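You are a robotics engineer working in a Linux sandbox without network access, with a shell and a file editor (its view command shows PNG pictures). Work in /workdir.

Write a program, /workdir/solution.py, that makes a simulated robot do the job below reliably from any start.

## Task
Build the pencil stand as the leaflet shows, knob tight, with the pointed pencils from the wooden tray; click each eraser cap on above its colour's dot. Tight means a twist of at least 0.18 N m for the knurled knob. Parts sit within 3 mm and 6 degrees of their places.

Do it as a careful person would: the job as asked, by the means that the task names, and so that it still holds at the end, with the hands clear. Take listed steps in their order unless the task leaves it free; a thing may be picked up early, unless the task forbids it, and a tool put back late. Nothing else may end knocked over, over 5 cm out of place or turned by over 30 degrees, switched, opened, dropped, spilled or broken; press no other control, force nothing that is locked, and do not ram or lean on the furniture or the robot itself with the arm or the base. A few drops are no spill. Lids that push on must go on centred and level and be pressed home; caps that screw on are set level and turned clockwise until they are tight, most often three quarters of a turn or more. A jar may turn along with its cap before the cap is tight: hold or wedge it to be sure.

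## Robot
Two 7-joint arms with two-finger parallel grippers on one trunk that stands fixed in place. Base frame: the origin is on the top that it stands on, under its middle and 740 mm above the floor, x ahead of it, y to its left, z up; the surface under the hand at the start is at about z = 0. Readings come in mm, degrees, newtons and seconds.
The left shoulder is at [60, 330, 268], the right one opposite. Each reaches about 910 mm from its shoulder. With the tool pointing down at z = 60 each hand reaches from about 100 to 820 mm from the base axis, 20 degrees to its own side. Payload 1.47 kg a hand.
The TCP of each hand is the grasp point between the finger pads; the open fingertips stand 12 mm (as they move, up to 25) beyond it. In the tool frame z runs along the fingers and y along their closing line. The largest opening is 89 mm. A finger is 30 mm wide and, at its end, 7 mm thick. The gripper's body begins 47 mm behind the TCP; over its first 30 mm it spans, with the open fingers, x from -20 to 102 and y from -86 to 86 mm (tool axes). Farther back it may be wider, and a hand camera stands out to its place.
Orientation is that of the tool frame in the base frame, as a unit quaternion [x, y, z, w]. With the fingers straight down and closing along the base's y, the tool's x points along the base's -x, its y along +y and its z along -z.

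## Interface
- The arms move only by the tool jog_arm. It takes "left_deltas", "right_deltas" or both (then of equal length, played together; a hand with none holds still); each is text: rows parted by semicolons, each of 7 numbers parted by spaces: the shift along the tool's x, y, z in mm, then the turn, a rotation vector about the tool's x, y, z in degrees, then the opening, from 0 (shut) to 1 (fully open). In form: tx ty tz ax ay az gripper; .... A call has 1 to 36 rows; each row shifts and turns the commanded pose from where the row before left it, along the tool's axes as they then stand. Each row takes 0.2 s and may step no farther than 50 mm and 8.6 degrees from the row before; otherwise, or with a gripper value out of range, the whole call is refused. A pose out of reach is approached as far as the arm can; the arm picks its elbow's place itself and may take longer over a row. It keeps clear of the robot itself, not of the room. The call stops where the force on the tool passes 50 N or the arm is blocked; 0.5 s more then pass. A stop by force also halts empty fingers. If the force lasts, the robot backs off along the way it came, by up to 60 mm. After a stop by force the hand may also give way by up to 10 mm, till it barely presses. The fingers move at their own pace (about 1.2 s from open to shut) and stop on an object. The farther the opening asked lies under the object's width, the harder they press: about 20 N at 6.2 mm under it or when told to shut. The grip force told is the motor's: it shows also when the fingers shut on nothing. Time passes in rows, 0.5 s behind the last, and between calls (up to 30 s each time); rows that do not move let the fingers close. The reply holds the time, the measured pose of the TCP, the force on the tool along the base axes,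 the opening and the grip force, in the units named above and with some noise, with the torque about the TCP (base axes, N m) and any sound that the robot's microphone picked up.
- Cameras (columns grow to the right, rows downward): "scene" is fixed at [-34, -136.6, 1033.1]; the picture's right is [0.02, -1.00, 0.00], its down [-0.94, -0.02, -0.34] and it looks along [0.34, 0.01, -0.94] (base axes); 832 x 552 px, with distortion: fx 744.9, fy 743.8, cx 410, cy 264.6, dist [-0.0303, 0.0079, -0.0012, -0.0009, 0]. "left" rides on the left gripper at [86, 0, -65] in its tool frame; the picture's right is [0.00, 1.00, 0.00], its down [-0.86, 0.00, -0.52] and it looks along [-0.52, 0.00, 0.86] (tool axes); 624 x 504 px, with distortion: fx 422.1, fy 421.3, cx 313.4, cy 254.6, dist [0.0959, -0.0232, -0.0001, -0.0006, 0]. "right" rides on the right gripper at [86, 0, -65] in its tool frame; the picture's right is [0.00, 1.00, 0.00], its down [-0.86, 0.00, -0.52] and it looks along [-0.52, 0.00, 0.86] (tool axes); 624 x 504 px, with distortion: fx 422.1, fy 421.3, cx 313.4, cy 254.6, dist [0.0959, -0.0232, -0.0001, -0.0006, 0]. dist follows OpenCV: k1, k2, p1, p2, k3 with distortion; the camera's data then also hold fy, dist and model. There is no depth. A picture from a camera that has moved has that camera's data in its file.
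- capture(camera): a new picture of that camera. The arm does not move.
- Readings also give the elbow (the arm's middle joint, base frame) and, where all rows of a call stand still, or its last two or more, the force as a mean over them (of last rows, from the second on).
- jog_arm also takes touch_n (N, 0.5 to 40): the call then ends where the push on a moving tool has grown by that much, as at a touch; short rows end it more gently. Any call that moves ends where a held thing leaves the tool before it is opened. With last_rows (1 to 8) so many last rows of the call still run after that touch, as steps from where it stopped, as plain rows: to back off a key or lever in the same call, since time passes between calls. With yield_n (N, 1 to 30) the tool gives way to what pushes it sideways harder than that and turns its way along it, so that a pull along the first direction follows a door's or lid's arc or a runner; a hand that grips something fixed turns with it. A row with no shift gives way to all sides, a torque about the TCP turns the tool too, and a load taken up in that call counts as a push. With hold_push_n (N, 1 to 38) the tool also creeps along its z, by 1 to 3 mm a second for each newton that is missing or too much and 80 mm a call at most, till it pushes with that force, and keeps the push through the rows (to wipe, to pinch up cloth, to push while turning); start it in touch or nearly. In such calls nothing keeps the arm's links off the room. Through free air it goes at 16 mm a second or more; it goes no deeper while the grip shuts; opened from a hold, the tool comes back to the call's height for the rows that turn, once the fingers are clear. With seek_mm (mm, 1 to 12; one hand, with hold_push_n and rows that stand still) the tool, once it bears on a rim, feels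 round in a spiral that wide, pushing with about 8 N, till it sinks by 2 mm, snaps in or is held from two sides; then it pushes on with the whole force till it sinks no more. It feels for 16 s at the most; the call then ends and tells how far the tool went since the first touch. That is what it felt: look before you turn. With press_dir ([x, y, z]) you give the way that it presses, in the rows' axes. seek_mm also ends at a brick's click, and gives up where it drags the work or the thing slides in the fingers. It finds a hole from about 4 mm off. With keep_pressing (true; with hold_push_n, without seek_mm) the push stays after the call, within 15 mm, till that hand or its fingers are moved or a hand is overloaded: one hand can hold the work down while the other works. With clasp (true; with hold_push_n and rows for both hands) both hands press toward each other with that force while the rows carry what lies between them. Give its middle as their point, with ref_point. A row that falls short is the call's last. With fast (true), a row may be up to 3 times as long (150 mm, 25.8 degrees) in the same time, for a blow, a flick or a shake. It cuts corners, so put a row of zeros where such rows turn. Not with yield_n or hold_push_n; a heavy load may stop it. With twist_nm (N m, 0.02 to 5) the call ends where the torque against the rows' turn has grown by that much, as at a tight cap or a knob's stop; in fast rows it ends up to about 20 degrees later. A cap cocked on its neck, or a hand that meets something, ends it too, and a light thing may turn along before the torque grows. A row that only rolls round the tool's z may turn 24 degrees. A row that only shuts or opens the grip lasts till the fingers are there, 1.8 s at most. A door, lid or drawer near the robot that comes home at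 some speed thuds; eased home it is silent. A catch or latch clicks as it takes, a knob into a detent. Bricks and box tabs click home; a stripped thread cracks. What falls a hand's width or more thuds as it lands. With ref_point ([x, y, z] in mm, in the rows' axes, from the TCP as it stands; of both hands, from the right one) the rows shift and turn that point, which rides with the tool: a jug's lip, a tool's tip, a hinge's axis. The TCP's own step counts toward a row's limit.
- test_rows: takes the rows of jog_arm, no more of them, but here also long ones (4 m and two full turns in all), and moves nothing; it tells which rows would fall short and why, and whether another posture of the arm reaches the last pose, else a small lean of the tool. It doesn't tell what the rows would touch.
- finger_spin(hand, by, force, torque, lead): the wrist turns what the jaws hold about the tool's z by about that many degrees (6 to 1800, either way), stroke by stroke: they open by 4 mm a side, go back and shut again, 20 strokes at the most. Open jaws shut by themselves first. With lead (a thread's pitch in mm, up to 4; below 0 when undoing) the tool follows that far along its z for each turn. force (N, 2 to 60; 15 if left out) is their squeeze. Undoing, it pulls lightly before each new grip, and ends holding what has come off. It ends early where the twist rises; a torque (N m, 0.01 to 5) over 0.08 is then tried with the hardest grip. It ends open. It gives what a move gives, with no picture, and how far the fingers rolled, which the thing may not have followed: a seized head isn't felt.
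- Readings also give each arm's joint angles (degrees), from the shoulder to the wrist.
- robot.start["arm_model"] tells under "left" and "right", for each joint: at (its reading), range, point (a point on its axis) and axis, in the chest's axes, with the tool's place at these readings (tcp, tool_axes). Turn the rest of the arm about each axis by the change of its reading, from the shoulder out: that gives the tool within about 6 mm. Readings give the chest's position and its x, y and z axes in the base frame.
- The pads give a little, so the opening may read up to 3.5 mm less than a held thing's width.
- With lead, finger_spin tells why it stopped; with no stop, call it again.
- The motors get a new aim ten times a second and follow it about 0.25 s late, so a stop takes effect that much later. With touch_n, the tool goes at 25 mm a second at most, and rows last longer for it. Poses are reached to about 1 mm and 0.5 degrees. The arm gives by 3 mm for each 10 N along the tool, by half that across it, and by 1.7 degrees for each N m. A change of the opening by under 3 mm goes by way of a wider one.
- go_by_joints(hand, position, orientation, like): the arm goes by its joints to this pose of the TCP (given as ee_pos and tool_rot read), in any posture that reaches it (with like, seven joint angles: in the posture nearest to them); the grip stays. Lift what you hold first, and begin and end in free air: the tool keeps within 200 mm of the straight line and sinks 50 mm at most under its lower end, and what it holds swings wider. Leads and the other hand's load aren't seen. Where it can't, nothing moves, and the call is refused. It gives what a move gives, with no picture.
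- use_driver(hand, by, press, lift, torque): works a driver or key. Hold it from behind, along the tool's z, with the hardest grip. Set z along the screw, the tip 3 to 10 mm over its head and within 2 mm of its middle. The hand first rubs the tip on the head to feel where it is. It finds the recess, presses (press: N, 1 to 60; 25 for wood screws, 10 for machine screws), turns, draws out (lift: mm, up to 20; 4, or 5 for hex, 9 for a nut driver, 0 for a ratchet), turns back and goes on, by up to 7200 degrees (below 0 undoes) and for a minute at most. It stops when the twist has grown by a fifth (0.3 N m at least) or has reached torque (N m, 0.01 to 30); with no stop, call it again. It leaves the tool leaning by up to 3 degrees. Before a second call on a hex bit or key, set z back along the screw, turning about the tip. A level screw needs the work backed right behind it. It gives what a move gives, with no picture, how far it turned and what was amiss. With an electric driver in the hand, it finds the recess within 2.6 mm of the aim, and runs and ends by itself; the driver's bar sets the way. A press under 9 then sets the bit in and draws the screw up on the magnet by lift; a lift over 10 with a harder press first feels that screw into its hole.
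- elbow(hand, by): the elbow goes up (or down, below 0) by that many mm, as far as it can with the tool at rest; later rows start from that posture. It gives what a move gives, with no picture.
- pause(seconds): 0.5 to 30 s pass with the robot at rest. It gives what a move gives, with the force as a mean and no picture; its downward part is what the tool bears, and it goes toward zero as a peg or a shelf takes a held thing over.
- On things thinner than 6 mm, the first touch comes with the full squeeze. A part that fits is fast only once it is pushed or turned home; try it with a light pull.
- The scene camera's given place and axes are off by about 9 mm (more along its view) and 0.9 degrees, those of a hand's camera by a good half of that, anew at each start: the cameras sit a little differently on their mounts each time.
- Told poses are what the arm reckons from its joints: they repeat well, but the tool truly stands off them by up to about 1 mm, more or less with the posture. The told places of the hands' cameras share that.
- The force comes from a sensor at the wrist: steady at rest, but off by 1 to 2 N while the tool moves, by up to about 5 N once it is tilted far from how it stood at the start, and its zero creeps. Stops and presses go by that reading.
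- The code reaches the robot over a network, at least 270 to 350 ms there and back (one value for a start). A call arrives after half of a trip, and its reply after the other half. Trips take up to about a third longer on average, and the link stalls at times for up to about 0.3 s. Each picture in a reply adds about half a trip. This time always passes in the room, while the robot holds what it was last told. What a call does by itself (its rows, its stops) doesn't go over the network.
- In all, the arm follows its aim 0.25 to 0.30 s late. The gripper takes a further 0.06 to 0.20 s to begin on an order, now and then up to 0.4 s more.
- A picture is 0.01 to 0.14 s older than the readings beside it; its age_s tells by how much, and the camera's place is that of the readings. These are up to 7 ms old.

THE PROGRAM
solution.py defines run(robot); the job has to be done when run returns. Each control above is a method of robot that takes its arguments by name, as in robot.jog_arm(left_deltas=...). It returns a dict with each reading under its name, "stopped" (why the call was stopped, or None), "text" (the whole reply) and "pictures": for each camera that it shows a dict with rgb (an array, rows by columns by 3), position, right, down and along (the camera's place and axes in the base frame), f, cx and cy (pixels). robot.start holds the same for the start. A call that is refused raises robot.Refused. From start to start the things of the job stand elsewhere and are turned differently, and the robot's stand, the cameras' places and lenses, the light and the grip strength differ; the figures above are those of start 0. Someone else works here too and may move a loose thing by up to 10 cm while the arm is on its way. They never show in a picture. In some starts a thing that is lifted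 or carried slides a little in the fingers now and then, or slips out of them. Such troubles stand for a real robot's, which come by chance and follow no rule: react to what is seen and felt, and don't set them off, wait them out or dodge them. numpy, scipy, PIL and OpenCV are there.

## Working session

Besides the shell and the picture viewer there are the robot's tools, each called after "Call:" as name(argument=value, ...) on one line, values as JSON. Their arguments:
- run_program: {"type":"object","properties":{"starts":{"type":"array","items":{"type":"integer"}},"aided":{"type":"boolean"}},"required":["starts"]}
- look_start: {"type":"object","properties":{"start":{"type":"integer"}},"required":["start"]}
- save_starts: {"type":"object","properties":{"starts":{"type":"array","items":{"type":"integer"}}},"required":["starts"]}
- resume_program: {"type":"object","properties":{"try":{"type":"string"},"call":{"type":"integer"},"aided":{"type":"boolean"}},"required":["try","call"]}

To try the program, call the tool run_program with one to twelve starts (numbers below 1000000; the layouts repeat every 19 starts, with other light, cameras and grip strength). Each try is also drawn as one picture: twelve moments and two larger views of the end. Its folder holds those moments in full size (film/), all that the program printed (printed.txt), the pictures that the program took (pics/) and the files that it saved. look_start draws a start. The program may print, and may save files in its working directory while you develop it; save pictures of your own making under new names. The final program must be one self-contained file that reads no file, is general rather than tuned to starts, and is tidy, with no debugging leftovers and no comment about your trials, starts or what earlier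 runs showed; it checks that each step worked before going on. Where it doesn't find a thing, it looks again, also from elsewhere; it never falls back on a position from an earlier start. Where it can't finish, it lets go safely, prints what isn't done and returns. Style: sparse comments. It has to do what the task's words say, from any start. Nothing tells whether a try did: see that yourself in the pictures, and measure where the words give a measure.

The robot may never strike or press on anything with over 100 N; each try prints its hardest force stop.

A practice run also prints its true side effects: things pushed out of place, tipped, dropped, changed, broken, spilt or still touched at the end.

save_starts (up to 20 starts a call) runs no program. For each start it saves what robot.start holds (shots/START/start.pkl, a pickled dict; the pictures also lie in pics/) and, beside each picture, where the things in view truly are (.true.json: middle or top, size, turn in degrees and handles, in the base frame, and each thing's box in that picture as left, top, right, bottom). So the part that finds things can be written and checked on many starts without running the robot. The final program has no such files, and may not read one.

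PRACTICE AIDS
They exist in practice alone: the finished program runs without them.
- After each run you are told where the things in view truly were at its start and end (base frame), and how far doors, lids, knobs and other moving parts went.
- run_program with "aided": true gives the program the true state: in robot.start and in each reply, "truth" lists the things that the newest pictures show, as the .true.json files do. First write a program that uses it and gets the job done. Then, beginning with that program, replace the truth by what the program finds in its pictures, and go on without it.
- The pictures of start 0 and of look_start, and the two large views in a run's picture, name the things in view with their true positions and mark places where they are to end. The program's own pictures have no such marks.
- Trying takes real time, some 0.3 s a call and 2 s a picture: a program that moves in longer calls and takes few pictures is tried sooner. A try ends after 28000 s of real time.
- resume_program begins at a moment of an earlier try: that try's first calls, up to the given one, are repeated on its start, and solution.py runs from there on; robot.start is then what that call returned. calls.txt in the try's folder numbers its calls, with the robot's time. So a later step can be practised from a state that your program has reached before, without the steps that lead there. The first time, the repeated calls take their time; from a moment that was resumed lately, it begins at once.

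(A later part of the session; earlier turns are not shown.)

```bash
cd /workdir && cat src/h_grip.py
```

```text
# ---------------------------------------------------------------- taking parts

HOVER = 58.0
ANY_LEAN = 0, -20, 20, -35, 35, -50, 50


def grasps(kind, pose, floor, leans, endwise):
    """Tool poses for gripping the part, how wide it is there, and a cost for each pose."""
    low, high = kind.band
    point = pose(UP * (low + high) / 2)
    if pose.tilt < 20:
        width, depth = kind.width, (high - low) / 2
        turn, lean, aside, shy = grid(np.arange(0, 360, 180 if kind is SIGN else 15), leans, (0, -7, 7), (0, 0.45))
        heading, cost = pose.yaw + turn, np.abs(lean - leans[0]) / 2
        if kind in CAPS:
            cost += np.abs(wrap(turn - 90, 180)) / 15
    elif kind is PENCIL and point[2] < 20:
        turn, lean, aside, shy, along = grid((0, 180), (0, -12, 12, -23, 23), 0, 0, (0, -42, 42))
        point, width, depth = kind.middle(pose) + np.outer(along, pose.axes[:, 2]), kind.width, 2.5
        heading, cost = bearing(pose.axes[:, 2]) + turn, np.abs(lean) / 2 + np.abs(along) / 10
    else:
        width, way = 2 * kind.radius, unit(at_height(pose.axes[:, 2], 0))
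        if endwise:
            ends = (pose(kind.shape.vertices) - kind.middle(pose)) @ way
            point, width = kind.middle(pose) + way * (ends.min() + ends.max()) / 2, np.ptp(ends)
        depth = min(point[2] - floor - 1.5, 7)
        turn, lean, aside, shy = grid((0, 180), (-35, -25, -12, 0, 12, 25, 35, 45, 55), (0, -4, 4, -9, 9), (0,))
        heading, cost = bearing(way) + turn + 90 * endwise, 0 * lean
    sin, cos, depth = np.abs(np.sin(np.radians(lean))), np.cos(np.radians(lean)), depth * (1 - shy)
    inward = np.clip(0.45 * depth / (sin + 1e-6), 4.5, 15) + aside
    beyond = (depth - inward * sin) / cos
    local = np.c_[(inward - 15) * np.where(lean < 0, -1, 1), 0 * lean, fingertip(width) - beyond]
    tools = Pose(point, tool_axes(heading, lean)) * Pose(-local)
    good = (inward > 4) & (beyond > 0.5)
    return tools[good], width, (cost + np.abs(aside) + 25 * shy)[good]


class Seat:
    """A place on the stand, with the turns that a part may have there; it enters from that far above.

    If square, the tool's axis must be the part's.
    """

    def __init__(self, cell, place, spins, entry, skip=(), costs=0.0, square=False):
        self.cell, self.place, self.spins, self.square = cell, place, np.array(spins, float), square
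        self.costs, self.rise = costs + 0 * self.spins, entry + 26
        self.skip, self.floor = ["unseen", "base", "discs", *skip], None

    def poses(self, hand):
        return self.cell.base_for(hand) * Pose.upright(np.tile(self.place, (len(self.spins), 1)), self.spins), self.costs


class Clearing:
    """Free places on the table where a part may rest with these axes, turned any way."""

    square, rise, skip, floor = False, HOVER, ["unseen"], 0.0

    def __init__(self, cell, kind, axes):
        rest = kind.rest(axes)
        x, y, yaw = grid(np.arange(170, 500, 25), cell.base.p[1] + np.arange(-200, 330, 25), np.arange(0, 360, 30))
        poses = Pose.upright(np.c_[x, y, 0 * x], yaw) * rest
        points = poses.p[:, None] + poses.axes[:, None, :, 2] * np.linspace(0, kind.height, 9)[:, None]
        skip = ["unseen", kind.name, kind.name + " hub"]
        free = cell.room.distance(points @ np.diag((1, 1, 0, 0))[:3], skip, floor=0) - kind.radius
        costs = np.maximum(70 - free, 0) / 2 + np.hypot(x - 330, y) / 25
        best = [k for k in np.argsort(costs)[:96] if free[k] > 3]
        self.goals, self.costs = poses[best], costs[best]

    def poses(self, hand):
        inward = unit(at_height(hand.chain.shoulder, 0) - self.goals.p)
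        return self.goals, self.costs - 8 * (self.goals.axes[:, :, 2] * inward).sum(1)


class Notch:
    """The place in the tray from which the last pencil was taken."""

    square, rise, skip, floor = False, HOVER, ["unseen", "pencils", "tray"], 0.0

    def __init__(self, cell):
        self.pencil = cell.notch

    def poses(self, hand):
        if not self.pencil:
            return None, np.zeros(0)
        both = Pose([(0, 0, 0), PENCIL.height * UP], turned([(0, 0, 0), (180, 0, 0)]))
        return self.pencil * both, vec(0, 3)


class Plan:
    """How a hand takes a part, and the seat and the pose in which it is to end."""

    def __init__(self, cost, hand, tool, width, opening, seat, goal):
        self.cost, self.hand, self.tool, self.width, self.opening = cost, hand, tool, width, opening
        self.seat, self.goal = seat, goal


class Picker(Cell):
    """Finds, takes and puts down parts."""

    def rate(self, hand, tools, rise, **options):
        """A cost for the hand's standing at each pose and that far above it; infinite where it can't."""
        _, first, same = np.unique(np.round(np.c_[tools.p, 50 * tools.axes.reshape(-1, 9)]), axis=0,
                                   return_index=True, return_inverse=True)
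        q, ease, clear = hand.postures(tools[first], **options)
        good = (ease > 0) & (clear > 0)
        if good.any():
            above, reached = hand.chain.solve(tools[first][good].raised(rise), q[good])
            ease[good] = np.where(reached, np.minimum(ease[good], hand.chain.ease(above)), -99)
        cost = np.maximum(20 - ease, 0) / 2 + 2 * np.maximum(6 - clear, 0) ** 1.5 + np.maximum(15 - clear, 0) / 3
        cost += np.abs(q[:, 6]) / 60 + np.abs(q[:, 4]) / 15 + hand.dislike(tools[first])
        return np.where((ease > 0) & (clear > 0), cost, np.inf)[same.ravel()]

    def choose(self, kind, pose, seat, hands, endwise=False):
        floor = max((z for z in self.levels(pose.p) if z < kind.middle(pose)[2]), default=0.0)
        tools, width, costs = grasps(kind, pose, floor, kind.leans if isinstance(seat, Seat) else ANY_LEAN, endwise)
        if not len(costs) or (kind is PENCIL and kind.middle(pose)[2] < 20 and isinstance(seat, Seat)):
            return None
        if seat.square:
            grips = pose.inverse() * tools
            costs[(grips.tilt < 179) | (np.hypot(*grips.p[:, :2].T) > 0.5)] = np.inf
        best = None
        for hand in hands:
            options = dict(skip=[kind.name, kind.name + " hub", "unseen", "pencils"], floor=floor)
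            rates = [self.rate(hand, tools, HOVER, gap=width + spare, **options) + extra for spare, extra in ((15, 0), (6, 6))]
            picks = costs + np.min(rates, 0)
            order = [k for k in np.argsort(picks)[:60] if np.isfinite(picks[k])]
            goals, extra = seat.poses(hand)
            if not order or not len(extra):
                continue
            i, j = grid(order, range(len(extra))).astype(int)
            ends = goals[j] * (pose.inverse() * tools[i])
            options = dict(skip=[*seat.skip, kind.name, kind.name + " hub"], floor=seat.floor)
            total = picks[i] + extra[j] + self.rate(hand, ends, seat.rise, gap=width + 8, **options) + 4 * hand.parked
            k = total.argmin()
            if total[k] < (best.cost if best else np.inf):
                opening = width + (15 if rates[0][i[k]] <= rates[1][i[k]] else 6)
                best = Plan(total[k], hand, tools[i[k]], width, opening, seat, goals[j[k]])
        return best

    def plan(self, kind, pose, seat, hands):
        """A way to the seat, else to a place from which the part may be taken better."""
        plan = self.choose(kind, pose, seat, hands) or self.choose(kind, pose, seat, self.hands)
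        if kind is PENCIL:
            plan = plan or self.choose(kind, pose, Notch(self), self.hands)
        else:
            for axes, endwise in ((np.eye(3), False), (pose.axes, False), (pose.axes, True)):
                plan = plan or self.choose(kind, pose, Clearing(self, kind, axes), self.hands, endwise)
        note("plan", plan and (plan.hand.side, type(plan.seat).__name__, round(plan.cost, 1)))
        return plan

    def sight(self, views, kind, near):
        """The part's pose if the pictures show it near the expected one, standing or fallen."""
        middle, fallen = kind.middle(near), near.tilt > 20
        if kind is PENCIL:
            return next((pose for pose in self.pointed_pencils(views[-1]) if np.linalg.norm(kind.middle(pose) - middle) < 14), None)
        score, pose = self.recognise(views, kind, middle, 14, fallen)
        if score < 0.75 or fallen:
            other = self.recognise(views, kind, middle, 14, not fallen)
            score, pose = other if other[0] > score + 0.12 * (len(views) < 2) else (score, pose)
        note("sight", kind.name, len(views), score, pose and (pose.p, pose.tilt))
        return pose if score > 0.42 else None

    def refine(self, views, kind, pose):
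        spin = 8 if kind.period or pose.tilt > 20 else 0
        rise = 0 if kind is PENCIL and pose.p[2] < 20 else 0.4 * len(views) ** 2
        pose, support = fit(views, kind.shape, pose, (3, 3, rise, 0, 0, spin), reaches=(6, 3, 2))
        note("refined", kind.name, kind.middle(pose), pose.yaw, pose.tilt, support); truth("", kind, pose)
        return pose if support > 0.3 else None

    def inspect(self, kind, pose, plan):
        """Looks at the part closely, from another side than that of the planned grip; if need be, from a second one."""
        middle, tools = kind.middle(pose), [plan.tool] if plan else []
        hand = plan.hand if plan else self.nearest(middle)
        distance, period = (260, 180) if kind is PENCIL else (170 + 1.5 * kind.radius, 360)
        self.use(hand).set_fingers(FULL_GAP)
        for pitch in (14, 20) if kind is PENCIL else (42, 28):
            self.views.append(self.look_at(hand, middle, distance, pitch, unlike=tools, period=period))
            seen = self.sight(self.views[-1:], kind, pose)
            if seen:
                self.traces[kind] = kind.middle(seen)
                return self.refine(self.views[-1:], kind, seen) or seen
            if not self.views[-1].at(self.views[-1].mask(kind.tone), kind.shape.cover(self.views[-1], pose, 0)).any():
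                break
            tools.append(self.views[-1].tool)
        return None

    def approach(self, kind, seat):
        """Brings a hand over the part, looking at it from two sides; gives the plan and the part's pose."""
        for _ in range(8):
            pose = self.locate(kind)
            seen = self.inspect(kind, pose, self.choose(kind, pose, seat, self.hands))
            if seen:
                self.put(kind, seen)
                plan = self.plan(kind, seen, seat, [self.views[-1].hand])
                if not plan:
                    raise Trouble(f"no hand can take the {kind.name}")
                self.use(plan.hand).set_fingers(plan.opening)
                plan.hand.go(plan.tool.raised(HOVER))
                self.views.append(plan.hand.look())
                again = kind.falls and self.sight(self.views[-2:], kind, seen)
                if again and abs(again.tilt - seen.tilt) > 20:
                    self.put(kind, again)
                    continue
                exact = self.refine(self.views[-2:], kind, seen)
                if exact and np.linalg.norm(exact.p - seen.p) < 5:
                    self.put(kind, exact)
                    plan.tool = exact * seen.inverse() * plan.tool
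                    return plan, exact
            self.lose(kind, kind.middle(pose))
            self.stale[kind] -= 1
        raise Trouble(f"the {kind.name} wasn't found again")

    def grip(self, plan, kind, pose):
        """Goes down from above the part and closes on it; tells whether the hand holds it."""
        hand = plan.hand
        clear = max(kind.height if pose.tilt < 20 else 0, 12) + 4
        flat = kind is PENCIL and pose.p[2] < 20
        arrived = hand.slide(plan.tool.raised(clear)) and hand.slide(plan.tool.raised(-4 * flat), step=3, touch_n=5 - 2 * flat)
        if arrived or (flat and np.linalg.norm(hand.now.p - plan.tool.p) < 3):
            hand.set_fingers(0)
            note("gripped", hand.gap, plan.width, hand.now.p - plan.tool.p)
            if -min(4, plan.width / 2) < hand.gap - plan.width < 2:
                hand.holding, hand.grip_gap, hand.lay = kind, hand.gap, pose.axes
                hand.held = Pose((hand.now.inverse() * pose).p * (1, 0, 1), (plan.tool.inverse() * pose).axes)
                self.remove(kind)
                if kind is PENCIL:
                    self.taken.append((kind.middle(pose), len(self.views)))
                    if not flat and abs(pose.axes[:, 2] @ self.tray.axes[:, 1]) < 0.02:
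                        self.notch = pose
                return True
            hand.set_fingers(plan.opening)
        hand.setbacks.append(plan.tool)
        hand.slide(plan.tool.raised(HOVER))
        return False

    def steady(self, view):
        """Whether the picture shows the held part where it was in the fingers."""
        hand, kind = view.hand, view.hand.holding
        if kind is PENCIL:
            truth("held", kind, hand.part(), hand)
            return True
        part, vertices = hand.part(), kind.shape.vertices
        pose, support = fit([view], kind.shape, part, (3, 1, 3, 1, 4, 1 if kind.period else 0),
                            reaches=(10, 5, 2.5, 2), frame=hand.now.axes)
        shifts = np.linalg.norm(view.project(pose(vertices)) - view.project(part(vertices)), axis=1)
        shift = np.mean(shifts / [view.scale(p) for p in part(vertices)])
        held = hand.now.inverse() * pose
        note("in hand", held.p - hand.held.p, rotvec_of(held.axes @ hand.held.axes.T), "shift", shift, "support", support, hand.gap)
        truth("held", kind, hand.part(), hand)
        return shift < 2 and support > 0.3

    def take(self, kind, seat):
        """Takes the part in a grip that suits the seat, and gives the plan for that."""
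        for _ in range(7):
            try:
                plan, pose = self.approach(kind, seat)
            except Blocked:
                continue
            if self.grip(plan, kind, pose):
                plan.hand.slide(plan.tool.raised(HOVER))
                if self.steady(plan.hand.look()) and plan.seat is seat:
                    return plan
                self.put_down(plan.hand, None if plan.seat is seat else plan.goal)
        raise Trouble(f"the {kind.name} couldn't be gripped")

    def free_place(self, hand):
        """A pose in which the hand can set down what it holds."""
        for place in [Notch(self)] * (hand.holding is PENCIL) + [Clearing(self, hand.holding, hand.lay)]:
            goals, costs = place.poses(hand)
            if len(costs):
                costs = costs + self.rate(hand, goals * hand.held.inverse(), HOVER, gap=hand.gap + 8, skip=place.skip, floor=-2)
            if np.isfinite(costs).any():
                return goals[costs.argmin()]
        raise Trouble(f"there is no room to put the {hand.holding.name} down")

    def put_down(self, hand, goal=None):
        """Sets the held part down, at a free place unless one is given."""
        kind = hand.holding
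        for _ in range(4):
            goal = goal or self.free_place(hand)
            tool = goal * hand.held.inverse()
            note("PUT DOWN", kind.middle(goal), goal.tilt)
            try:
                hand.go(tool.raised(HOVER))
            except Blocked:
                goal = None
                continue
            hand.slide(tool.raised(-1 if kind is PENCIL else -3), step=3, touch_n=3)
            self.release(hand, HOVER)
            self.stale[kind] = len(self.views)
            self.put(kind, goal)
            return
        raise Trouble(f"there is no way to put the {kind.name} down")

    def release(self, hand, rise):
        hand.holding = None
        hand.set_fingers(hand.gap + 8)
        hand.slide(hand.aim.raised(rise))
```

```bash
cd /workdir && cat src/g_cell.py
```

```text
# ---------------------------------------------------------------- the work cell

class Cell:
    """Both hands, the room and what the cameras have shown of it."""

    def __init__(self, robot):
        self.robot, self.room = robot, Room()
        self.left, self.right = Hand(robot, "left", self.room), Hand(robot, "right", self.room)
        self.left.other, self.right.other = self.right, self.left
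        self.hands = [self.left, self.right]
        self.room.put("mast", (5, 0), 75, 140)
        self.room.put("pole", (-30, 0), 45, 1100)
        self.room.put_box("scene camera", Pose(robot.start["pictures"]["scene"]["position"]), vec(20, 20, 20))
        self.room.put_box("unseen", Pose((400, 0, 0)), vec(600, 2000, 125))
        self.room.put_box("leaflet", Pose((900, 0, 0)), vec(330, 2000, 270))
        for hand in self.hands:
            self.room.put(hand.side, hand.chain.shoulder, 62, 330)
            hand.parking = self.parking_for(hand)
        self.spots = grid(np.arange(0, 771, 35), np.arange(-805, 850, 35), 13).T
        self.seen = np.zeros(len(self.spots))
        self.views, self.visited = [], set()
        self.base = self.bearings = self.board = self.tray = self.notch = None
        self.places, self.traces, self.stale, self.refuted, self.taken = {}, {}, {}, [], []

    def parking_for(self, hand):
        """A posture with the arm swung outward as far as the room allows."""
        best = -np.inf, None
        for azimuth, radius in grid((100, 80, 60, 40), (400, 480, 330)).T:
            outward = np.sign(hand.chain.shoulder[1]) * np.linspace(30, azimuth, 20)
            q, _ = hand.chain.solve(Pose(at_height(hand.chain.shoulder, 400) + radius * towards(outward), tool_axes(outward)))
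            clear = self.room.distance(np.concatenate(hand.chain.bodies(q, FULL_GAP), 1), [hand.side, "leaflet"]).min()
            best = max(best, (min(clear, 40) + azimuth / 3, q[-1]), key=lambda entry: entry[0])
        return best[1]

    def use(self, hand):
        """Gets the other hand out of the way, unless it holds a part."""
        if not hand.other.holding:
            self.park(hand.other)
        return hand

    def nearest(self, p):
        return min(self.hands, key=lambda hand: abs(np.linalg.norm((hand.chain.shoulder - p)[:2]) - 250))

    def base_for(self, hand):
        return hand.base or self.base

    def park(self, hand):
        if not hand.parked:
            hand.go(hand.chain.pose(hand.parking)[0], hand.parking)
            hand.parked = True

    def covered(self, tools, spots):
        """Which spots each of the tool poses would show."""
        eyes = tools.p + tools.axes @ CAMERA_PLACE
        local = (spots - eyes[:, None]) @ (tools.axes @ CAMERA_AXES)
        across, down = np.abs(local[..., 0] / local[..., 2]), local[..., 1] / local[..., 2]
        shown = (local[..., 2] > 0) & (np.abs(down) < 0.52) & (across < np.where(down < 0.17, 0.65, 0.3))
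        shown &= np.linalg.norm(local, axis=2) < 600
        screens = [(Pose((x, y, 0)), vec(radius + 8, radius + 8, top + 15))
                   for name, (x, y, radius, top) in self.room.cylinders.items() if name in ("left", "right", "mast", "discs")]
        for pose, half in screens + [self.room.boxes["leaflet"]] * (self.base is not None):
            shown &= ~crosses_box(pose.inverse()(eyes)[:, None], pose.inverse()(spots), np.zeros(3), half)
        return shown

    def survey(self, wanted, times=1, most=8, least=1, until=None):
        """Takes pictures from above till the wanted spots have been seen so many times."""
        azimuth, radius, turn, lean = grid(np.arange(-90, 120, 18), (300, 400, 480), (0, -90, 90, -150, 150), (10, 31, 48))
        options = {}
        for hand in self.hands:
            outward = azimuth * np.sign(hand.chain.shoulder[1])
            tools = Pose(at_height(hand.chain.shoulder, 345) + radius[:, None] * towards(outward), tool_axes(outward + turn, lean))
            q, ease, clear = hand.postures(tools, gap=FULL_GAP)
            options[hand] = tools, q, self.covered(tools, self.spots) & ((ease > 5) & (clear > 22))[:, None]
        for _ in range(most):
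            need = wanted * (self.seen < times)
            gains = {hand: (shown @ need.astype(float)) * (1 - np.abs(q - hand.q).max(1) / 900) * (0.6 if hand.parked else 1)
                     for hand, (_, q, shown) in options.items()}
            for hand, k in self.visited:
                gains[hand][k] = 0
            hand = max(self.hands, key=lambda hand: gains[hand].max())
            k = gains[hand].argmax()
            if gains[hand][k] < least:
                break
            tool, q, shown = (value[k] for value in options[hand])
            self.visited.add((hand, k))
            try:
                self.use(hand).go(tool, q)
            except Blocked:
                continue
            hand.set_fingers(FULL_GAP)
            self.views.append(hand.look())
            self.seen += shown
            if until and until(self.views[-1]):
                return True
        return False

    def viewpoint(self, hand, target, distance, pitch, heading=None, unlike=(), period=360):
        """A reachable, clear pose from which the hand's camera sees the target, near to the wishes."""
        headings, pitches, distances = grid(np.arange(0, 360, 15), pitch + vec(0, -14, 14), distance * vec(1, 1.3))
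        tools = viewpoints(target, distances, headings, pitches)
        q, ease, clear = hand.postures(tools, load=hand.load())
        cost = np.abs(q - hand.q).max(1) / 6 if heading is None else np.abs(wrap(headings - heading)) / 2
        cost += np.abs(pitches - pitch) + 100 * (distances / distance - 1) - np.minimum(ease, 15) - np.minimum(clear, 25)
        for tool in unlike:
            cost += np.maximum(70 - np.abs(wrap(headings - bearing(tool.axes[:, 1]) - 90, period)), 0)
        cost += hand.dislike(tools) * 2
        cost[~self.covered(tools, target[None])[:, 0]] += 150
        cost[(ease < 0) | (clear < 8)] = np.inf
        k = cost.argmin()
        if not np.isfinite(cost[k]):
            raise Blocked(f"the {hand.side} camera can't be aimed at {np.round(target)}")
        return tools[k], q[k]

    def look_at(self, hand, target, distance, pitch, **wishes):
        for _ in range(3):
            with suppress(Blocked):
                self.use(hand).go(*self.viewpoint(hand, target, distance, pitch, **wishes))
                return hand.look()
        raise Blocked(f"the {hand.side} camera doesn't get to see {np.round(target)}")

    def find_stand(self):
        def shows_base(view):
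            self.base, self.bearings = find_base(view) or (None, None)
            return self.base

        middle = (np.abs(self.spots[:, 0] - 300) < 160) & (np.abs(self.spots[:, 1]) < 450)
        searches = (middle, 1), (middle, 2), (np.ones(len(middle), bool), 3)
        if not any(self.survey(wanted, times, until=shows_base) for wanted, times in searches):
            raise Trouble("the base wasn't found")

    def kit_spots(self, beyond=0):
        aside = self.spots[:, 1] - self.base.p[1]
        behind = (self.spots[:, 0] > self.base.p[0] + 290) & (np.abs(aside + 30) < 170)
        tray = (aside < -230) & (np.abs(self.spots[:, 0] - 300) > 190 + beyond)
        near = self.spots[:, 0] < self.base.p[0] + min(400 + beyond, 460)
        return (aside > -440 - beyond) & (aside < 480 + beyond) & near & ~behind & ~tray

    def furnish(self):
        """Puts the leaflet, the stand, the wall behind them and the neighbouring benches into the room."""
        leaflet = find_leaflet(self.views, self.base)
        margin = 50 if not leaflet else 2 if self.left.base or self.right.base else 12
        slope = (leaflet or Pose(self.base.p + vec(230, -30, 0))) * Pose((0, 0, 0), turned(vec(0, -LEAFLET_SLOPE, 0)))
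        half = vec(LEAFLET_HEIGHT / 2, LEAFLET_WIDTH / 2, 90)
        self.room.put_box("leaflet", slope * Pose(half * (1, 0, -1)), half + margin)
        for side, near in ((1, 560), (-1, 680)):
            y = self.base.p[1] + side * (near + 400)
            self.room.put_box(f"bench {side}", Pose((450, y, 0)), vec(300, 400, 130))
            self.room.put_box(f"easel {side}", Pose((760, y + side * 60, 0)), vec(220, 400, 270))
        self.room.put_box("wall", Pose((self.base.p[0] + 668, 0, 0)), vec(200, 2000, 2000))
        self.room.put("base", self.base.p, 77, BASE_TOP)
        self.room.put("post", self.base.p, 12, STUD_TOP)
        self.room.put_box("unseen", Pose((400, 0, 0)), vec(600, 2000, 42))

    def calibrate(self, hand):
        """Finds how the hand's camera sits on its mount, from the base's dots seen from all round."""
        outward, views, dots = bearing(self.base.p - hand.chain.shoulder), [], []
        for turn, pitch, distance in ((-140, 31, 235), (-70, 3, 250), (0, 50, 240), (70, 24, 300), (140, 38, 235)):
            with suppress(Blocked):
                views.append(self.look_at(hand, self.base.p + 15 * UP, distance, pitch, heading=outward + turn))
        for view in views:
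            for colour, angle in self.bearings.items():
                place = self.base(DOT_CIRCLE * towards(angle) + BASE_TOP * UP)
                dots += [(view, angle, view.project(p)) for p in view.blobs(view.mask(colour), BASE_TOP, 110, 300)
                         if np.linalg.norm(p - place) < 35]
        self.views += views
        if len(dots) < 12:
            return

        def placed(x):
            hand.mount = x[:7].copy()
            return self.base.nudged(vec(x[7], x[8], -self.base.p[2], 0, 0, x[9]))

        def residuals(x):
            base = placed(x)
            misses = [view.project(base(DOT_CIRCLE * towards(angle) + BASE_TOP * UP)) - pixel for view, angle, pixel in dots]
            return np.r_[np.concatenate(misses), x[:7] / MOUNT_SPREAD]

        rough = placed(least_squares(residuals, np.zeros(10), loss="soft_l1").x)
        base, support = fit(views, DOTS, rough, (10, 10, 0, 0, 0, 3), mount=True)
        note("calibrated", hand.side, hand.mount, base.p, base.yaw, support)
        if support > 0.4:
            self.base = hand.base = base

    def explore(self):
        self.find_stand()
        for least in (12, 8):
            self.survey(self.kit_spots(), most=4, least=least)
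            self.furnish()
        for hand in sorted(self.hands, key=lambda hand: hand.parked):
            self.calibrate(hand)
        self.furnish()
        self.board = find_board(self.views)
        if self.board:
            self.room.put_box("board", self.board.raised(5), BOARD_HALF)
            for k in range(6):
                self.room.put(f"peg {k}", self.board(vec(36.3 * (k - 2.5), 0, 0)), 2.8, 18)
        self.find_tray()
        self.traces = {kind: self.places[kind].p for kind in PARTS if self.spot(kind, 0.45)}

    def spot_tray(self, view):
        """Finds the tray by the row of pencils in it."""
        pencils = [pose for pose, *_ in find_pencils(view)] if view.mask("yellow").sum() > 1500 else []
        rows = [[other for other in pencils if other.axes[:, 2] @ pose.axes[:, 2] > 0.99] for pose in pencils]
        row = max(rows, key=len, default=[])
        if len(row) < 3:
            return False
        middle = np.median([PENCIL.middle(pose) for pose in row], 0)
        middle = Pose.upright(at_height(middle, 0), bearing(np.median([pose.axes[:, 2] for pose in row], 0)))
        near = [view for view in self.views if view.shows(middle(block(60, 60, 0, 35))).all()][-3:] or [view]
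        score, pose = search(near, TRAY, [middle * Pose((0, y, 0)) for y in np.arange(-96, 97, 16)], 8)[0]
        note("tray", len(row), len(near), score, pose.p, pose.yaw)
        if score > 0.3:
            self.tray = fit(near, TRAY, pose, (3, 3, 0, 0, 0, 2))[0]
            self.room.put_box("tray", self.tray.raised(TRAY_TOP / 2), TRAY_HALF)
            self.room.put_box("pencils", self.tray.raised(TRAY_TOP), vec(97, 117, 4))
        return score > 0.3

    def find_tray(self):
        beside = np.linalg.norm((self.spots - self.base.p - vec(-30, -260, 0))[:, :2], axis=1) < 190
        if not (any(self.spot_tray(view) for view in self.views[::-1]) or self.survey(beside, np.inf, 5, until=self.spot_tray)
                or self.survey(self.kit_spots(120), 3, 16, until=self.spot_tray)):
            raise Trouble("the tray wasn't found")
        with suppress(Blocked):
            self.views.append(self.look_at(self.nearest(self.tray.p), self.tray.p + TRAY_TOP * UP, 370, 14))
            self.spot_tray(self.views[-1])

    def levels(self, p):
        """The heights on which a small part near p may rest."""
        levels = [0.0]
        if self.board and (np.abs(self.board.inverse()(p)) < BOARD_HALF + 10)[:2].all():
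            levels.append(10.0)
        if np.linalg.norm((p - self.base.p)[:2]) < 85:
            levels.append(BASE_TOP)
        return levels

    def put(self, kind, pose):
        self.places[kind] = pose
        if kind.radius > 50:
            self.room.put(kind.name, pose.p, kind.radius, pose.p[2] + 14)
            self.room.put(kind.name + " hub", pose.p, 17, pose.p[2] + kind.height)
        elif kind is SIGN or pose.tilt > 20:
            self.room.put_box(kind.name, pose * Pose(UP * kind.height / 2), np.ptp(kind.shape.vertices, axis=0) / 2)
        else:
            self.room.put(kind.name, pose.p, kind.radius, pose.p[2] + kind.height)

    def remove(self, kind):
        self.places.pop(kind, None)
        self.room.drop(kind.name)
        self.room.drop(kind.name + " hub")

    def recognise(self, views, kind, p, radius, fallen, doubt=0.0):
        """As match, but none where the other brass part fits better by more than the doubt."""
        score, pose = match(views, kind, p, radius, self.levels(p) if kind.radius < 50 else [0.0], fallen)
        rival = {SPACER: KNOB, KNOB: SPACER}.get(kind)
        if rival and score > 0.3:
            lead = max(match(views, rival, p, radius, self.levels(p), way)[0] for way in {False, fallen}) - score
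            if lead > 0:
                return (score - 0.2, pose) if lead < doubt else (0.0, None)
        return score, pose

    def spot(self, kind, least, newest=None):
        """Looks for the part in the pictures that still hold for it."""
        views, spots = self.views[self.stale.get(kind, 0):], []
        if kind is PENCIL:
            return self.spot_pencil([newest] if newest else views[::-1])
        free = ["unseen", "base", "discs", "board", "bench 1", "bench -1", *[f"peg {k}" for k in range(6)]]
        free += [part.name + end for part in PARTS for end in ("", " hub")]
        for p in [p for view in ([newest] if newest else views) for p in patches(view)[kind]]:
            wrong = sum(part is kind and np.linalg.norm((p - place)[:2]) < 20 for part, place in self.refuted)
            if (wrong < 2 and all(np.linalg.norm(p - known) > 9 for known in spots) and p[0] > -40
                    and abs(p[1] - self.base.p[1]) < 620 and self.room.distance(np.r_[p, 0][None], free) > -4):
                spots.append(p)
        best = 0.0, None
        for fallen in (False, True):
            for p in spots if best[0] < 0.65 else ():
                near = best_views(views, kind, p)
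                score, pose = self.recognise(near, kind, p, 10, fallen, 0.12)
                score *= (0.9 if len(near) < 2 else 1) * (0.7 if p[1] - self.base.p[1] > 470 else 1)
                score *= 1.35 if np.linalg.norm((p - self.traces.get(kind, np.inf))[:2]) < 125 else 1
                best = (score, pose) if score > best[0] else best
        note("spot", kind.name, len(spots), best[0], best[1] and (kind.middle(best[1]), best[1].tilt))
        if best[0] > least:
            self.put(kind, best[1])
        return best[0] > least

    def pointed_pencils(self, view):
        """Those that lie in the tray or on the table."""
        def over_tray(pose):
            return (np.abs(self.tray.inverse()(PENCIL.middle(pose))) < TRAY_HALF)[:2].all()

        return [pose for z in (TRAY_TOP, PENCIL.radius) for pose, pointed, *_ in find_pencils(view, z)
                if pointed and over_tray(pose) == (z == TRAY_TOP)]

    def spot_pencil(self, views):
        for view in views:
            for pose in self.pointed_pencils(view) if view.mask("yellow").sum() > 600 else ():
                if all(np.linalg.norm(PENCIL.middle(pose) - p) > 12 or self.views.index(view) >= when for p, when in self.taken):
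                    self.put(PENCIL, pose)
                    return True
        return False

    def lose(self, kind, p):
        """Forgets where the part was, and all pictures of it so far."""
        self.remove(kind)
        self.stale[kind] = len(self.views)
        self.refuted.append((kind, p))
        self.seen[:] = 0
        self.visited.clear()

    def locate(self, kind):
        """The part's pose; if that isn't known it is looked for, first near its last place."""
        if kind not in self.places:
            self.spot(kind, 0.45)
        likely = [p for p in (self.tray.p if kind is PENCIL else None, self.traces.get(kind)) if p is not None]
        searches = [(np.linalg.norm((self.spots - p)[:, :2], axis=1) < 170, np.inf, 3, 0.55) for p in likely]
        searches += [(self.kit_spots(), 1, 8, 0.55), (self.kit_spots(120), 2, 12, 0.45), (self.kit_spots(250), 4, 16, 0.42)]
        for wanted, times, most, least in searches:
            if kind not in self.places:
                self.survey(wanted, times, most, until=lambda view: self.spot(kind, least, view)) or self.spot(kind, least - 0.1)
        if kind not in self.places:
            raise Trouble(f"the {kind.name} wasn't found")
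        return self.places[kind]
```

```bash
cd /workdir && cat src/a_head.py src/b_arm.py src/c_hand.py
```

```text
"""Builds the pencil stand. Lengths are in mm and angles in degrees, in the base frame."""
from contextlib import suppress
from functools import lru_cache

import cv2
import numpy as np
from scipy.optimize import least_squares
from scipy.sparse.csgraph import dijkstra
from scipy.spatial.transform import Rotation

UP = np.array([0.0, 0.0, 1.0])
FULL_GAP = 88.8
CAMERA_PLACE, CAMERA_PITCH = np.array([86.0, 0.0, -65.0]), 31.2
CAMERA_AXES = Rotation.from_euler("zy", [90, -CAMERA_PITCH], degrees=True).as_matrix()


class Trouble(Exception):
    """A step can't go on as planned."""


class Blocked(Trouble):
    """The arm doesn't get to a pose."""


class Dropped(Trouble):
    """The held part has left the fingers."""


def vec(*values):
    return np.array(values, float)


def unit(v):
    return v / (np.linalg.norm(v, axis=-1, keepdims=True) + 1e-12)


def wrap(angle, period=360.0):
    return (angle + period / 2) % period - period / 2


def towards(angle):
    a = np.radians(angle)
    return np.stack([np.cos(a), np.sin(a), 0 * a], -1)


def bearing(v):
    return np.degrees(np.arctan2(v[..., 1], v[..., 0]))


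def grid(*ranges):
    return np.array(np.meshgrid(*ranges), float).reshape(len(ranges), -1)


def at_height(p, z):
    return vec(p[0], p[1], z)


def turned(rotvec):
    return Rotation.from_rotvec(rotvec, degrees=True).as_matrix()


def rotvec_of(matrix):
    return Rotation.from_matrix(matrix).as_rotvec(degrees=True)


def tool_axes(heading, lean=0.0):
    """The camera stands towards the heading; the fingers lean that way from straight down."""
    heading, lean = np.broadcast_arrays(np.asarray(heading, float), np.radians(lean))
    ahead, sin, cos = towards(heading), np.sin(lean)[..., None], np.cos(lean)[..., None]
    x, z = ahead * cos + UP * sin, ahead * sin - UP * cos
    return np.stack([x, np.cross(z, x), z], -1)


class Pose:
    """A place with its axes as columns, or an array of such."""

    def __init__(self, p, axes=np.eye(3)):
        self.p, self.axes = np.array(p, float), axes

    @classmethod
    def upright(cls, p, yaw=0.0):
        return cls(p, turned(np.multiply.outer(yaw, UP)))

    @property
    def yaw(self):
        return bearing(self.axes[..., 0])

    @property
    def tilt(self):
        return np.degrees(np.arccos(np.clip(self.axes[..., 2, 2], -1, 1)))

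    def __call__(self, points):
        return self.p + points @ self.axes.T

    def __mul__(self, inner):
        return Pose(self.p + (self.axes @ inner.p[..., None])[..., 0], self.axes @ inner.axes)

    def __getitem__(self, k):
        return Pose(np.broadcast_to(self.p, self.axes.shape[:-1])[k], self.axes[k])

    def inverse(self):
        back = np.swapaxes(self.axes, -1, -2)
        return Pose(-(back @ self.p[..., None])[..., 0], back)

    def raised(self, by):
        return Pose(self.p + by * UP, self.axes)

    def nudged(self, delta):
        return Pose(self.p + delta[:3], turned(delta[3:]) @ self.axes)


# ---------------------------------------------------------------- kinematics

class Chain:
    """Forward and inverse kinematics of one arm, on batches of postures."""

    def __init__(self, start, side):
        model = start["arm_model"][side]
        chest, axes = np.array(start["chest position"]), np.array(start["chest axes"])
        self.zero = np.array(model["at"], float)
        self.low, self.high = np.array(model["range"], float).T
        self.points = chest + np.array(model["point"]) @ axes
        self.axes = unit(np.array(model["axis"]) @ axes)
        self.tcp = chest + np.array(model["tcp"]) @ axes
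        self.tool = Rotation.from_matrix((np.array(model["tool_axes"]) @ axes).T).as_matrix()
        self.shoulder = self.points[0]
        self.sense = np.sign(self.axes[0, 2])
        self.skew = np.cross(np.eye(3), self.axes[:, None])

    def forward(self, q):
        """Joint points, joint axes, the TCP and the tool's axes."""
        delta = np.radians(np.atleast_2d(q) - self.zero)[..., None, None]
        rot, shift = np.tile(np.eye(3), (len(delta), 1, 1)), np.zeros((len(delta), 3))
        points, axes = [], []
        for i, k in enumerate(self.skew):
            points.append(rot @ self.points[i] + shift)
            axes.append(rot @ self.axes[i])
            rot = rot @ (np.eye(3) + np.sin(delta[:, i]) * k + (1 - np.cos(delta[:, i])) * (k @ k))
            shift = points[-1] - rot @ self.points[i]
        return np.stack(points, 1), np.stack(axes, 1), rot @ self.tcp + shift, rot @ self.tool

    def seed(self, p, axes):
        wrist = p - 247 * axes[..., 2] - self.shoulder
        azimuth = bearing(wrist)
        heading = bearing(axes[..., 1]) + 90
        q = np.tile(vec(0, -10, 0, 115, 0, 70, 0), (len(p), 1))
        q[:, 0] = self.sense * azimuth
        q[:, 6] = self.sense * wrap(azimuth - heading)
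        return q

    def pose(self, q):
        return Pose(*self.forward(q)[2:])

    def solve(self, poses, seed=None):
        """Elbow-up postures for the poses, and which of them reach."""
        p, axes = poses.p.reshape(-1, 3), poses.axes.reshape(-1, 3, 3)
        count = max(len(p), len(axes))
        p, axes = np.broadcast_to(p, (count, 3)), np.broadcast_to(axes, (count, 3, 3))
        q = self.seed(p, axes) if seed is None else np.array(np.broadcast_to(seed, (count, 7)))
        free = [0, 1, 3, 4, 5, 6]
        for _ in range(30):
            points, joint_axes, tcp, tool = self.forward(q)
            error = np.hstack([(p - tcp) / 300, np.radians(rotvec_of(axes @ tool.transpose(0, 2, 1)))])
            jac = np.concatenate([np.cross(joint_axes, tcp[:, None] - points) / 300, joint_axes], 2)[:, free]
            step = np.linalg.solve(jac @ jac.transpose(0, 2, 1) + 2e-3 * np.eye(6), jac @ error[..., None])[..., 0]
            step = np.degrees(step)
            q[:, free] += step / np.maximum(1, np.abs(step).max(1, keepdims=True) / 20)
            if seed is None:
                q[:, 6] = wrap(q[:, 6])
            if np.abs(step).max() < 0.02:
                break
        return q, np.abs(error).max(1) < 0.004

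    def ease(self, q):
        """How far a posture is from joint limits and singular ones; below 0 it won't do."""
        limits = np.minimum(q - self.low, self.high - q) - vec(8, 8, 8, 3, 8, 8, 6)
        return np.minimum.reduce([limits.min(1), q[:, 3] - 36, q[:, 5] - 10])

    def bodies(self, q, gap, load=None):
        """Spheres round the links and round the hand with its load, as x, y, z, radius."""
        points, axes, tcp, tool = self.forward(q)
        shoulder, elbow, wrist = points[:, 1], points[:, 3], points[:, 5]
        top = tcp - 247 * tool[..., 2]
        links = [shoulder + (elbow - shoulder) * t for t in (0.0, 0.35, 0.7, 1.0)]
        links += [elbow + (wrist - elbow) * t for t in (0.2, 0.4, 0.6, 0.8, 1.0)]
        links += [top, top + 45 * tool[..., 2]]
        radii = vec(70, 68, 66, 66, 62, 70, 76, 76, 72, 52, 48)
        links = np.dstack([np.stack(links, 1), np.tile(radii, (len(tcp), 1))])
        local = hand_spheres(gap) if load is None else np.vstack([hand_spheres(gap), load])
        centres = tcp[:, None] + local[:, :3] @ tool.transpose(0, 2, 1)
        return links, np.dstack([centres, np.tile(local[:, 3], (len(tcp), 1))])


def fingertip(gap):
    """How far the fingertips stand beyond the TCP."""
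    return np.interp(gap, [0, 18, 31, 44, 67, 89], [24.3, 24.8, 24.3, 23, 19, 12])


def hand_spheres(gap):
    end, half = fingertip(gap), gap / 2
    spheres = [(0, 0, -160, 46), (86, 0, -68, 24), (66, 0, -90, 13), (48, 0, -104, 13)]
    for side in (-1, 1):
        spheres += [(3, side * 17, -122, 40), (4, side * 22, -90, 34)]
        spheres += [(x, side * y, -60, 14) for x in (-7, 17) for y in (12, 38)]
        spheres += [(0, side * (half + 24), end - 70, 20), (0, side * (half + 12), end - 46, 13)]
        spheres += [(x, side * (half + y), end - 1, 1) for x in (-14, 14) for y in (1, 6)]
        spheres += [(x, side * (half + 3.5), end - 3.5, 3.5) for x in (-11.5, -4, 4, 11.5)]
        spheres += [(x, side * (half + 5), end - 11, 5) for x in (-10, 0, 10)]
        spheres += [(x, side * (half + 7), end - z, 7) for x in (-8, 8) for z in (20, 32)]
    return np.array(spheres, float)


class Room:
    """What the arms keep clear of: the table, upright cylinders and boxes."""

    def __init__(self):
        self.cylinders = {}
        self.boxes = {}

    def put(self, name, p, radius, top):
        self.cylinders[name] = vec(p[0], p[1], radius, top)

    def put_box(self, name, pose, half):
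        self.boxes[name] = pose, half

    def drop(self, name):
        self.cylinders.pop(name, None)
        self.boxes.pop(name, None)

    def distance(self, spheres, skip=(), floor=None):
        """With floor, the fingers may come right down to the things that are no higher than that."""
        centres, radii = spheres[..., :3], spheres[..., 3]
        gaps = centres[..., 2] if floor is None else np.where(radii > 8, centres[..., 2] - floor, 1e3)
        lowest = -1 if floor is None else floor + 0.5
        for name, (x, y, radius, top) in self.cylinders.items():
            if name not in skip and top > lowest:
                side, above = np.hypot(centres[..., 0] - x, centres[..., 1] - y) - radius, centres[..., 2] - top
                gaps = np.minimum(gaps, outside(np.stack([side, above], -1)))
        for name, (pose, half) in self.boxes.items():
            if name not in skip and pose.p[2] + np.abs(pose.axes[2]) @ half > lowest:
                gaps = np.minimum(gaps, outside(np.abs((centres - pose.p) @ pose.axes) - half))
        return (gaps - radii).min(-1)


def outside(excess):
    """The signed distance from a body whose faces are exceeded by that much."""
    return np.linalg.norm(np.maximum(excess, 0), axis=-1) + np.minimum(excess.max(-1), 0)


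def sphere_gap(a, b):
    return np.min([(np.linalg.norm(a[..., :3] - ball[..., None, :3], axis=-1) - a[..., 3]).min(-1) - ball[..., 3]
                   for ball in np.moveaxis(b, -2, 0)], 0)


# ---------------------------------------------------------------- moving

class Hand:
    """One arm with its gripper and camera. aim is the commanded pose, now the measured one."""

    def __init__(self, robot, side, room):
        self.robot, self.side, self.room = robot, side, room
        self.chain = Chain(robot.start, side)
        self.other = self.parking = self.base = None
        self.holding = self.held = self.grip_gap = self.lay = None
        self.parked = self.snapped = False
        self.opening = FULL_GAP
        self.mount, self.setbacks, self.trail, self.random = np.zeros(7), [], [], np.random.default_rng(0)
        self.read(robot.start)
        self.aim = self.now

    def read(self, reply):
        self.now = Pose(reply[self.side + "_ee_pos"], Rotation.from_quat(reply[self.side + "_tool_rot"]).as_matrix())
        self.q = np.array(reply[self.side + "_joint angles"], float)
        self.gap = reply[self.side + "_finger_gap"]
        self.force = np.array(reply[self.side + "_wrist_force"], float)
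        self.stopped = reply.get("stopped") or ""
        self.snapped |= "snap" in reply.get("text", "")
        if self.holding and (self.gap < self.grip_gap - min(4, self.grip_gap / 2) or "left the tool" in self.stopped):
            self.aim = self.now
            raise Dropped(f"the {self.holding.name} slipped out")
        return reply

    def load(self):
        if self.holding is None:
            return None
        spheres = self.holding.spheres()
        return np.c_[self.held(spheres[:, :3]), spheres[:, 3]]

    def clearance(self, q, other_q, skip=(), gap=None, load=None, floor=None):
        """The least distance to the room, and to the robot beyond a margin."""
        links, tool = self.chain.bodies(q, self.gap if gap is None else gap, load)
        column = np.array([[*self.chain.shoulder[:2], z, 62] for z in (30, 90, 150, 210)])
        other = np.concatenate(self.other.chain.bodies(other_q, FULL_GAP), 1)
        other = other[:, other[0, :, 3] > 15]
        return np.minimum.reduce([
            self.room.distance(tool, [*skip, self.side], floor),
            self.room.distance(links[:, 2:], [self.side]) - 10,
            sphere_gap(tool, links[:, :5]) - 4,
            sphere_gap(np.concatenate([tool, links[:, 7:]], 1), column) - 4,
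            sphere_gap(np.concatenate([tool, links], 1), other) - 55])

    def postures(self, poses, **options):
        """Postures for the poses, with their ease and their clearance; the other arm gives way if it is empty."""
        q, reached = self.chain.solve(poses)
        ease, clear = np.where(reached, self.chain.ease(q), -99), np.full(len(q), -99.0)
        if (ease > -5).any():
            clear[ease > -5] = self.clearance(q[ease > -5], self.other.q if self.other.holding else self.other.parking, **options)
        return q, ease, clear

    def dislike(self, poses):
        """A cost for each pose that is near to those at which the hand has failed."""
        cost = np.zeros(poses.axes.shape[:-2])
        for setback in self.setbacks:
            alike = (poses.axes * setback.axes).sum((-1, -2)) > 2.75
            cost += (np.linalg.norm(poses.p - setback.p, axis=-1) < 75) * (12 + 60 * alike)
        return cost

    def detours(self, ends):
        """Postures above the two ends, those passed lately, and others scattered between them."""
        poses = self.chain.pose(np.repeat(ends, 60, 0))
        rises = self.random.uniform(15, 280, (120, 1))
        shifts = rises * (UP + self.random.normal(0, 0.4, (120, 3)) * (np.arange(120) % 3 > 0)[:, None])
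        above, reached = self.chain.solve(Pose(poses.p + shifts, poses.axes), np.repeat(ends, 60, 0))
        known = np.vstack([above[reached], self.parking, *self.trail[-16:]])
        mixed = np.vstack([ends, known])[self.random.integers(len(known) + 2, size=(2, 240))]
        share, scatter = self.random.random((2, 240, 1))
        between = mixed[0] * share + mixed[1] * (1 - share) + scatter * self.random.normal(0, (25, 25, 0, 25, 20, 30, 40), (240, 7))
        q = np.vstack([known, between])
        return q[self.chain.ease(q) > -5]

    def route(self, goal, berth):
        """Postures to pass on a way to the goal that keeps that far from things, except near its ends."""
        def margins(q):
            away = np.linalg.norm(self.chain.pose(q).p[:, None] - places, axis=2) + np.abs(q[:, None] - ends).max(2)
            return self.clearance(q, self.other.q, load=load) - np.minimum((away / 4 + spare).min(1) - 3, berth)

        @lru_cache(None)
        def passable(a, b):
            way = np.linspace(nodes[a], nodes[b], 3 + int(np.abs(nodes[b] - nodes[a]).max() / 2))
            return margins(way[1::5]).min() >= 0 and margins(way).min() >= 0

        nodes = ends = np.array([self.q, goal])
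        load = self.load()
        places, spare = self.chain.pose(ends).p, self.clearance(ends, self.other.q, load=load)
        if passable(0, 1):
            return [goal]
        nodes = self.detours(ends)
        nodes = np.vstack([ends, nodes[margins(nodes) > 0]])
        lengths = np.linalg.norm((nodes[:, None] - nodes) * vec(1.5, 1.5, 1, 1, 0.7, 0.7, 0.4), axis=2) + 20
        doubt = np.zeros(len(nodes))
        for failures in range(250):
            # As ways fail, short hops are preferred more and more.
            costs = lengths ** (1 + min(failures / 40, 1.5)) * (1 + doubt)
            before, way = dijkstra(costs, indices=1, return_predecessors=True)[1], [0]
            while way[-1] > 1 or len(way) == 1:
                way.append(before[way[-1]])
            if way[-1] < 0:
                break
            blocked = next(([a, b] for a, b in zip(way, way[1:]) if not passable(a, b)), None)
            if not blocked:
                for middle in way[1:-1]:
                    k = way.index(middle)
                    if passable(way[k - 1], way[k + 1]):
                        way.remove(middle)
                return list(nodes[way[1:]])
            lengths[blocked, blocked[::-1]] = np.inf
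            doubt[blocked] += 0.1
        return None

    def go(self, pose, q=None):
        """Moves by the joints on a clear way; if it is stopped, it tries a wider one."""
        if q is None:
            (q,), (ease,), _ = self.postures(pose)
            if ease < -4:
                raise Blocked(f"the {self.side} arm can't reach {np.round(pose.p)}")
        self.parked = False
        for berths in ((18, 10, 4, -4), (55, 35)):
            stops = next(filter(None, (self.route(q, berth) for berth in berths)), None)
            if stops and all(self.swing(stop, pose if stop is stops[-1] else None) for stop in stops):
                return
        self.setbacks.append(pose)
        raise Blocked(f"the {self.side} arm finds no way to {np.round(pose.p)}")

    def swing(self, q, pose=None):
        count = int(np.ceil(max(abs(q[0] - self.q[0]) / 60, np.abs(q - self.q)[1:6].max() / 80, 0.01)))
        *stages, last = np.linspace(self.q, q, count + 1)[1:]
        return all(self.reach(like) for like in stages) and self.reach(last, pose)

    def reach(self, like, pose=None):
        pose = pose or self.chain.pose(like)[0]
        try:
            self.read(self.robot.go_by_joints(hand=self.side, position=pose.p.tolist(), like=like.tolist(),
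                                              orientation=Rotation.from_matrix(pose.axes).as_quat().tolist()))
            arrived = not self.stopped and np.linalg.norm(self.now.p - pose.p) < 8
        except self.robot.Refused:
            way = self.chain.pose(np.linspace(self.q, like, 2 + int(np.abs(like - self.q).max() / 15)))
            arrived = all(self.slide(stop) for stop in [*way[1:-1], pose])
        self.aim = pose if arrived else self.now
        self.trail.append(self.q)
        return arrived

    def jog(self, rows, **options):
        text = "; ".join(" ".join(f"{v:.4f}" for v in [*row, self.opening / FULL_GAP]) for row in rows)
        return self.read(self.robot.jog_arm(**{self.side + "_deltas": text}, **options))

    def slide(self, pose, step=25.0, **options):
        """Moves straight; tells whether it got there without a stop."""
        shift, turn = pose.p - self.aim.p, rotvec_of(self.aim.axes.T @ pose.axes)
        count = int(np.ceil(max(np.linalg.norm(shift) / step, np.linalg.norm(turn) / 8, 1)))
        for first in range(0, count, 36):
            rows = []
            for _ in range(min(36, count - first)):
                rows.append([*(self.aim.axes.T @ shift / count), *(turn / count)])
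                self.aim = Pose(self.aim.p + shift / count, self.aim.axes @ turned(turn / count))
            if self.jog(rows, **options)["stopped"] or np.linalg.norm(self.now.p - self.aim.p) > 8:
                self.aim = self.now
                return False
        return True

    def circle(self, radius):
        """Swings out by the radius and spirals back in."""
        spiral = np.r_[0, radius / 2, np.linspace(radius, 0.5, 34), 0][:, None] * towards(np.arange(37) * 40)
        shifts = np.diff(spiral, axis=0) @ self.aim.axes
        if self.jog(np.c_[shifts, 0 * shifts])["stopped"]:
            self.aim = self.now

    def press(self, force, seconds=1.2):
        """Pushes straight down with that force."""
        self.jog([np.zeros(6)] * round(seconds * 5), hold_push_n=force, press_dir=(-self.aim.axes[2]).tolist())
        self.aim = self.now

    def part(self):
        return self.now * self.held

    def set_fingers(self, opening):
        if abs(opening - self.opening) > 0.5:
            self.opening = float(np.clip(opening, 0, FULL_GAP))
            self.jog([np.zeros(6)] * 2)

    def rest(self):
        self.read(self.robot.pause(seconds=0.5))

    def look(self):
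        self.rest()
        return View(self.robot.capture(camera=self.side)["pictures"][self.side], self)


def viewpoints(target, distance, heading, pitch):
    """Tool poses from which the camera looks at the target, pitched that far from straight down."""
    axes = tool_axes(heading, CAMERA_PITCH - np.asarray(pitch, float))
    return Pose(target - (axes @ CAMERA_AXES[:, 2]) * np.asarray(distance, float)[..., None] - axes @ CAMERA_PLACE, axes)
```

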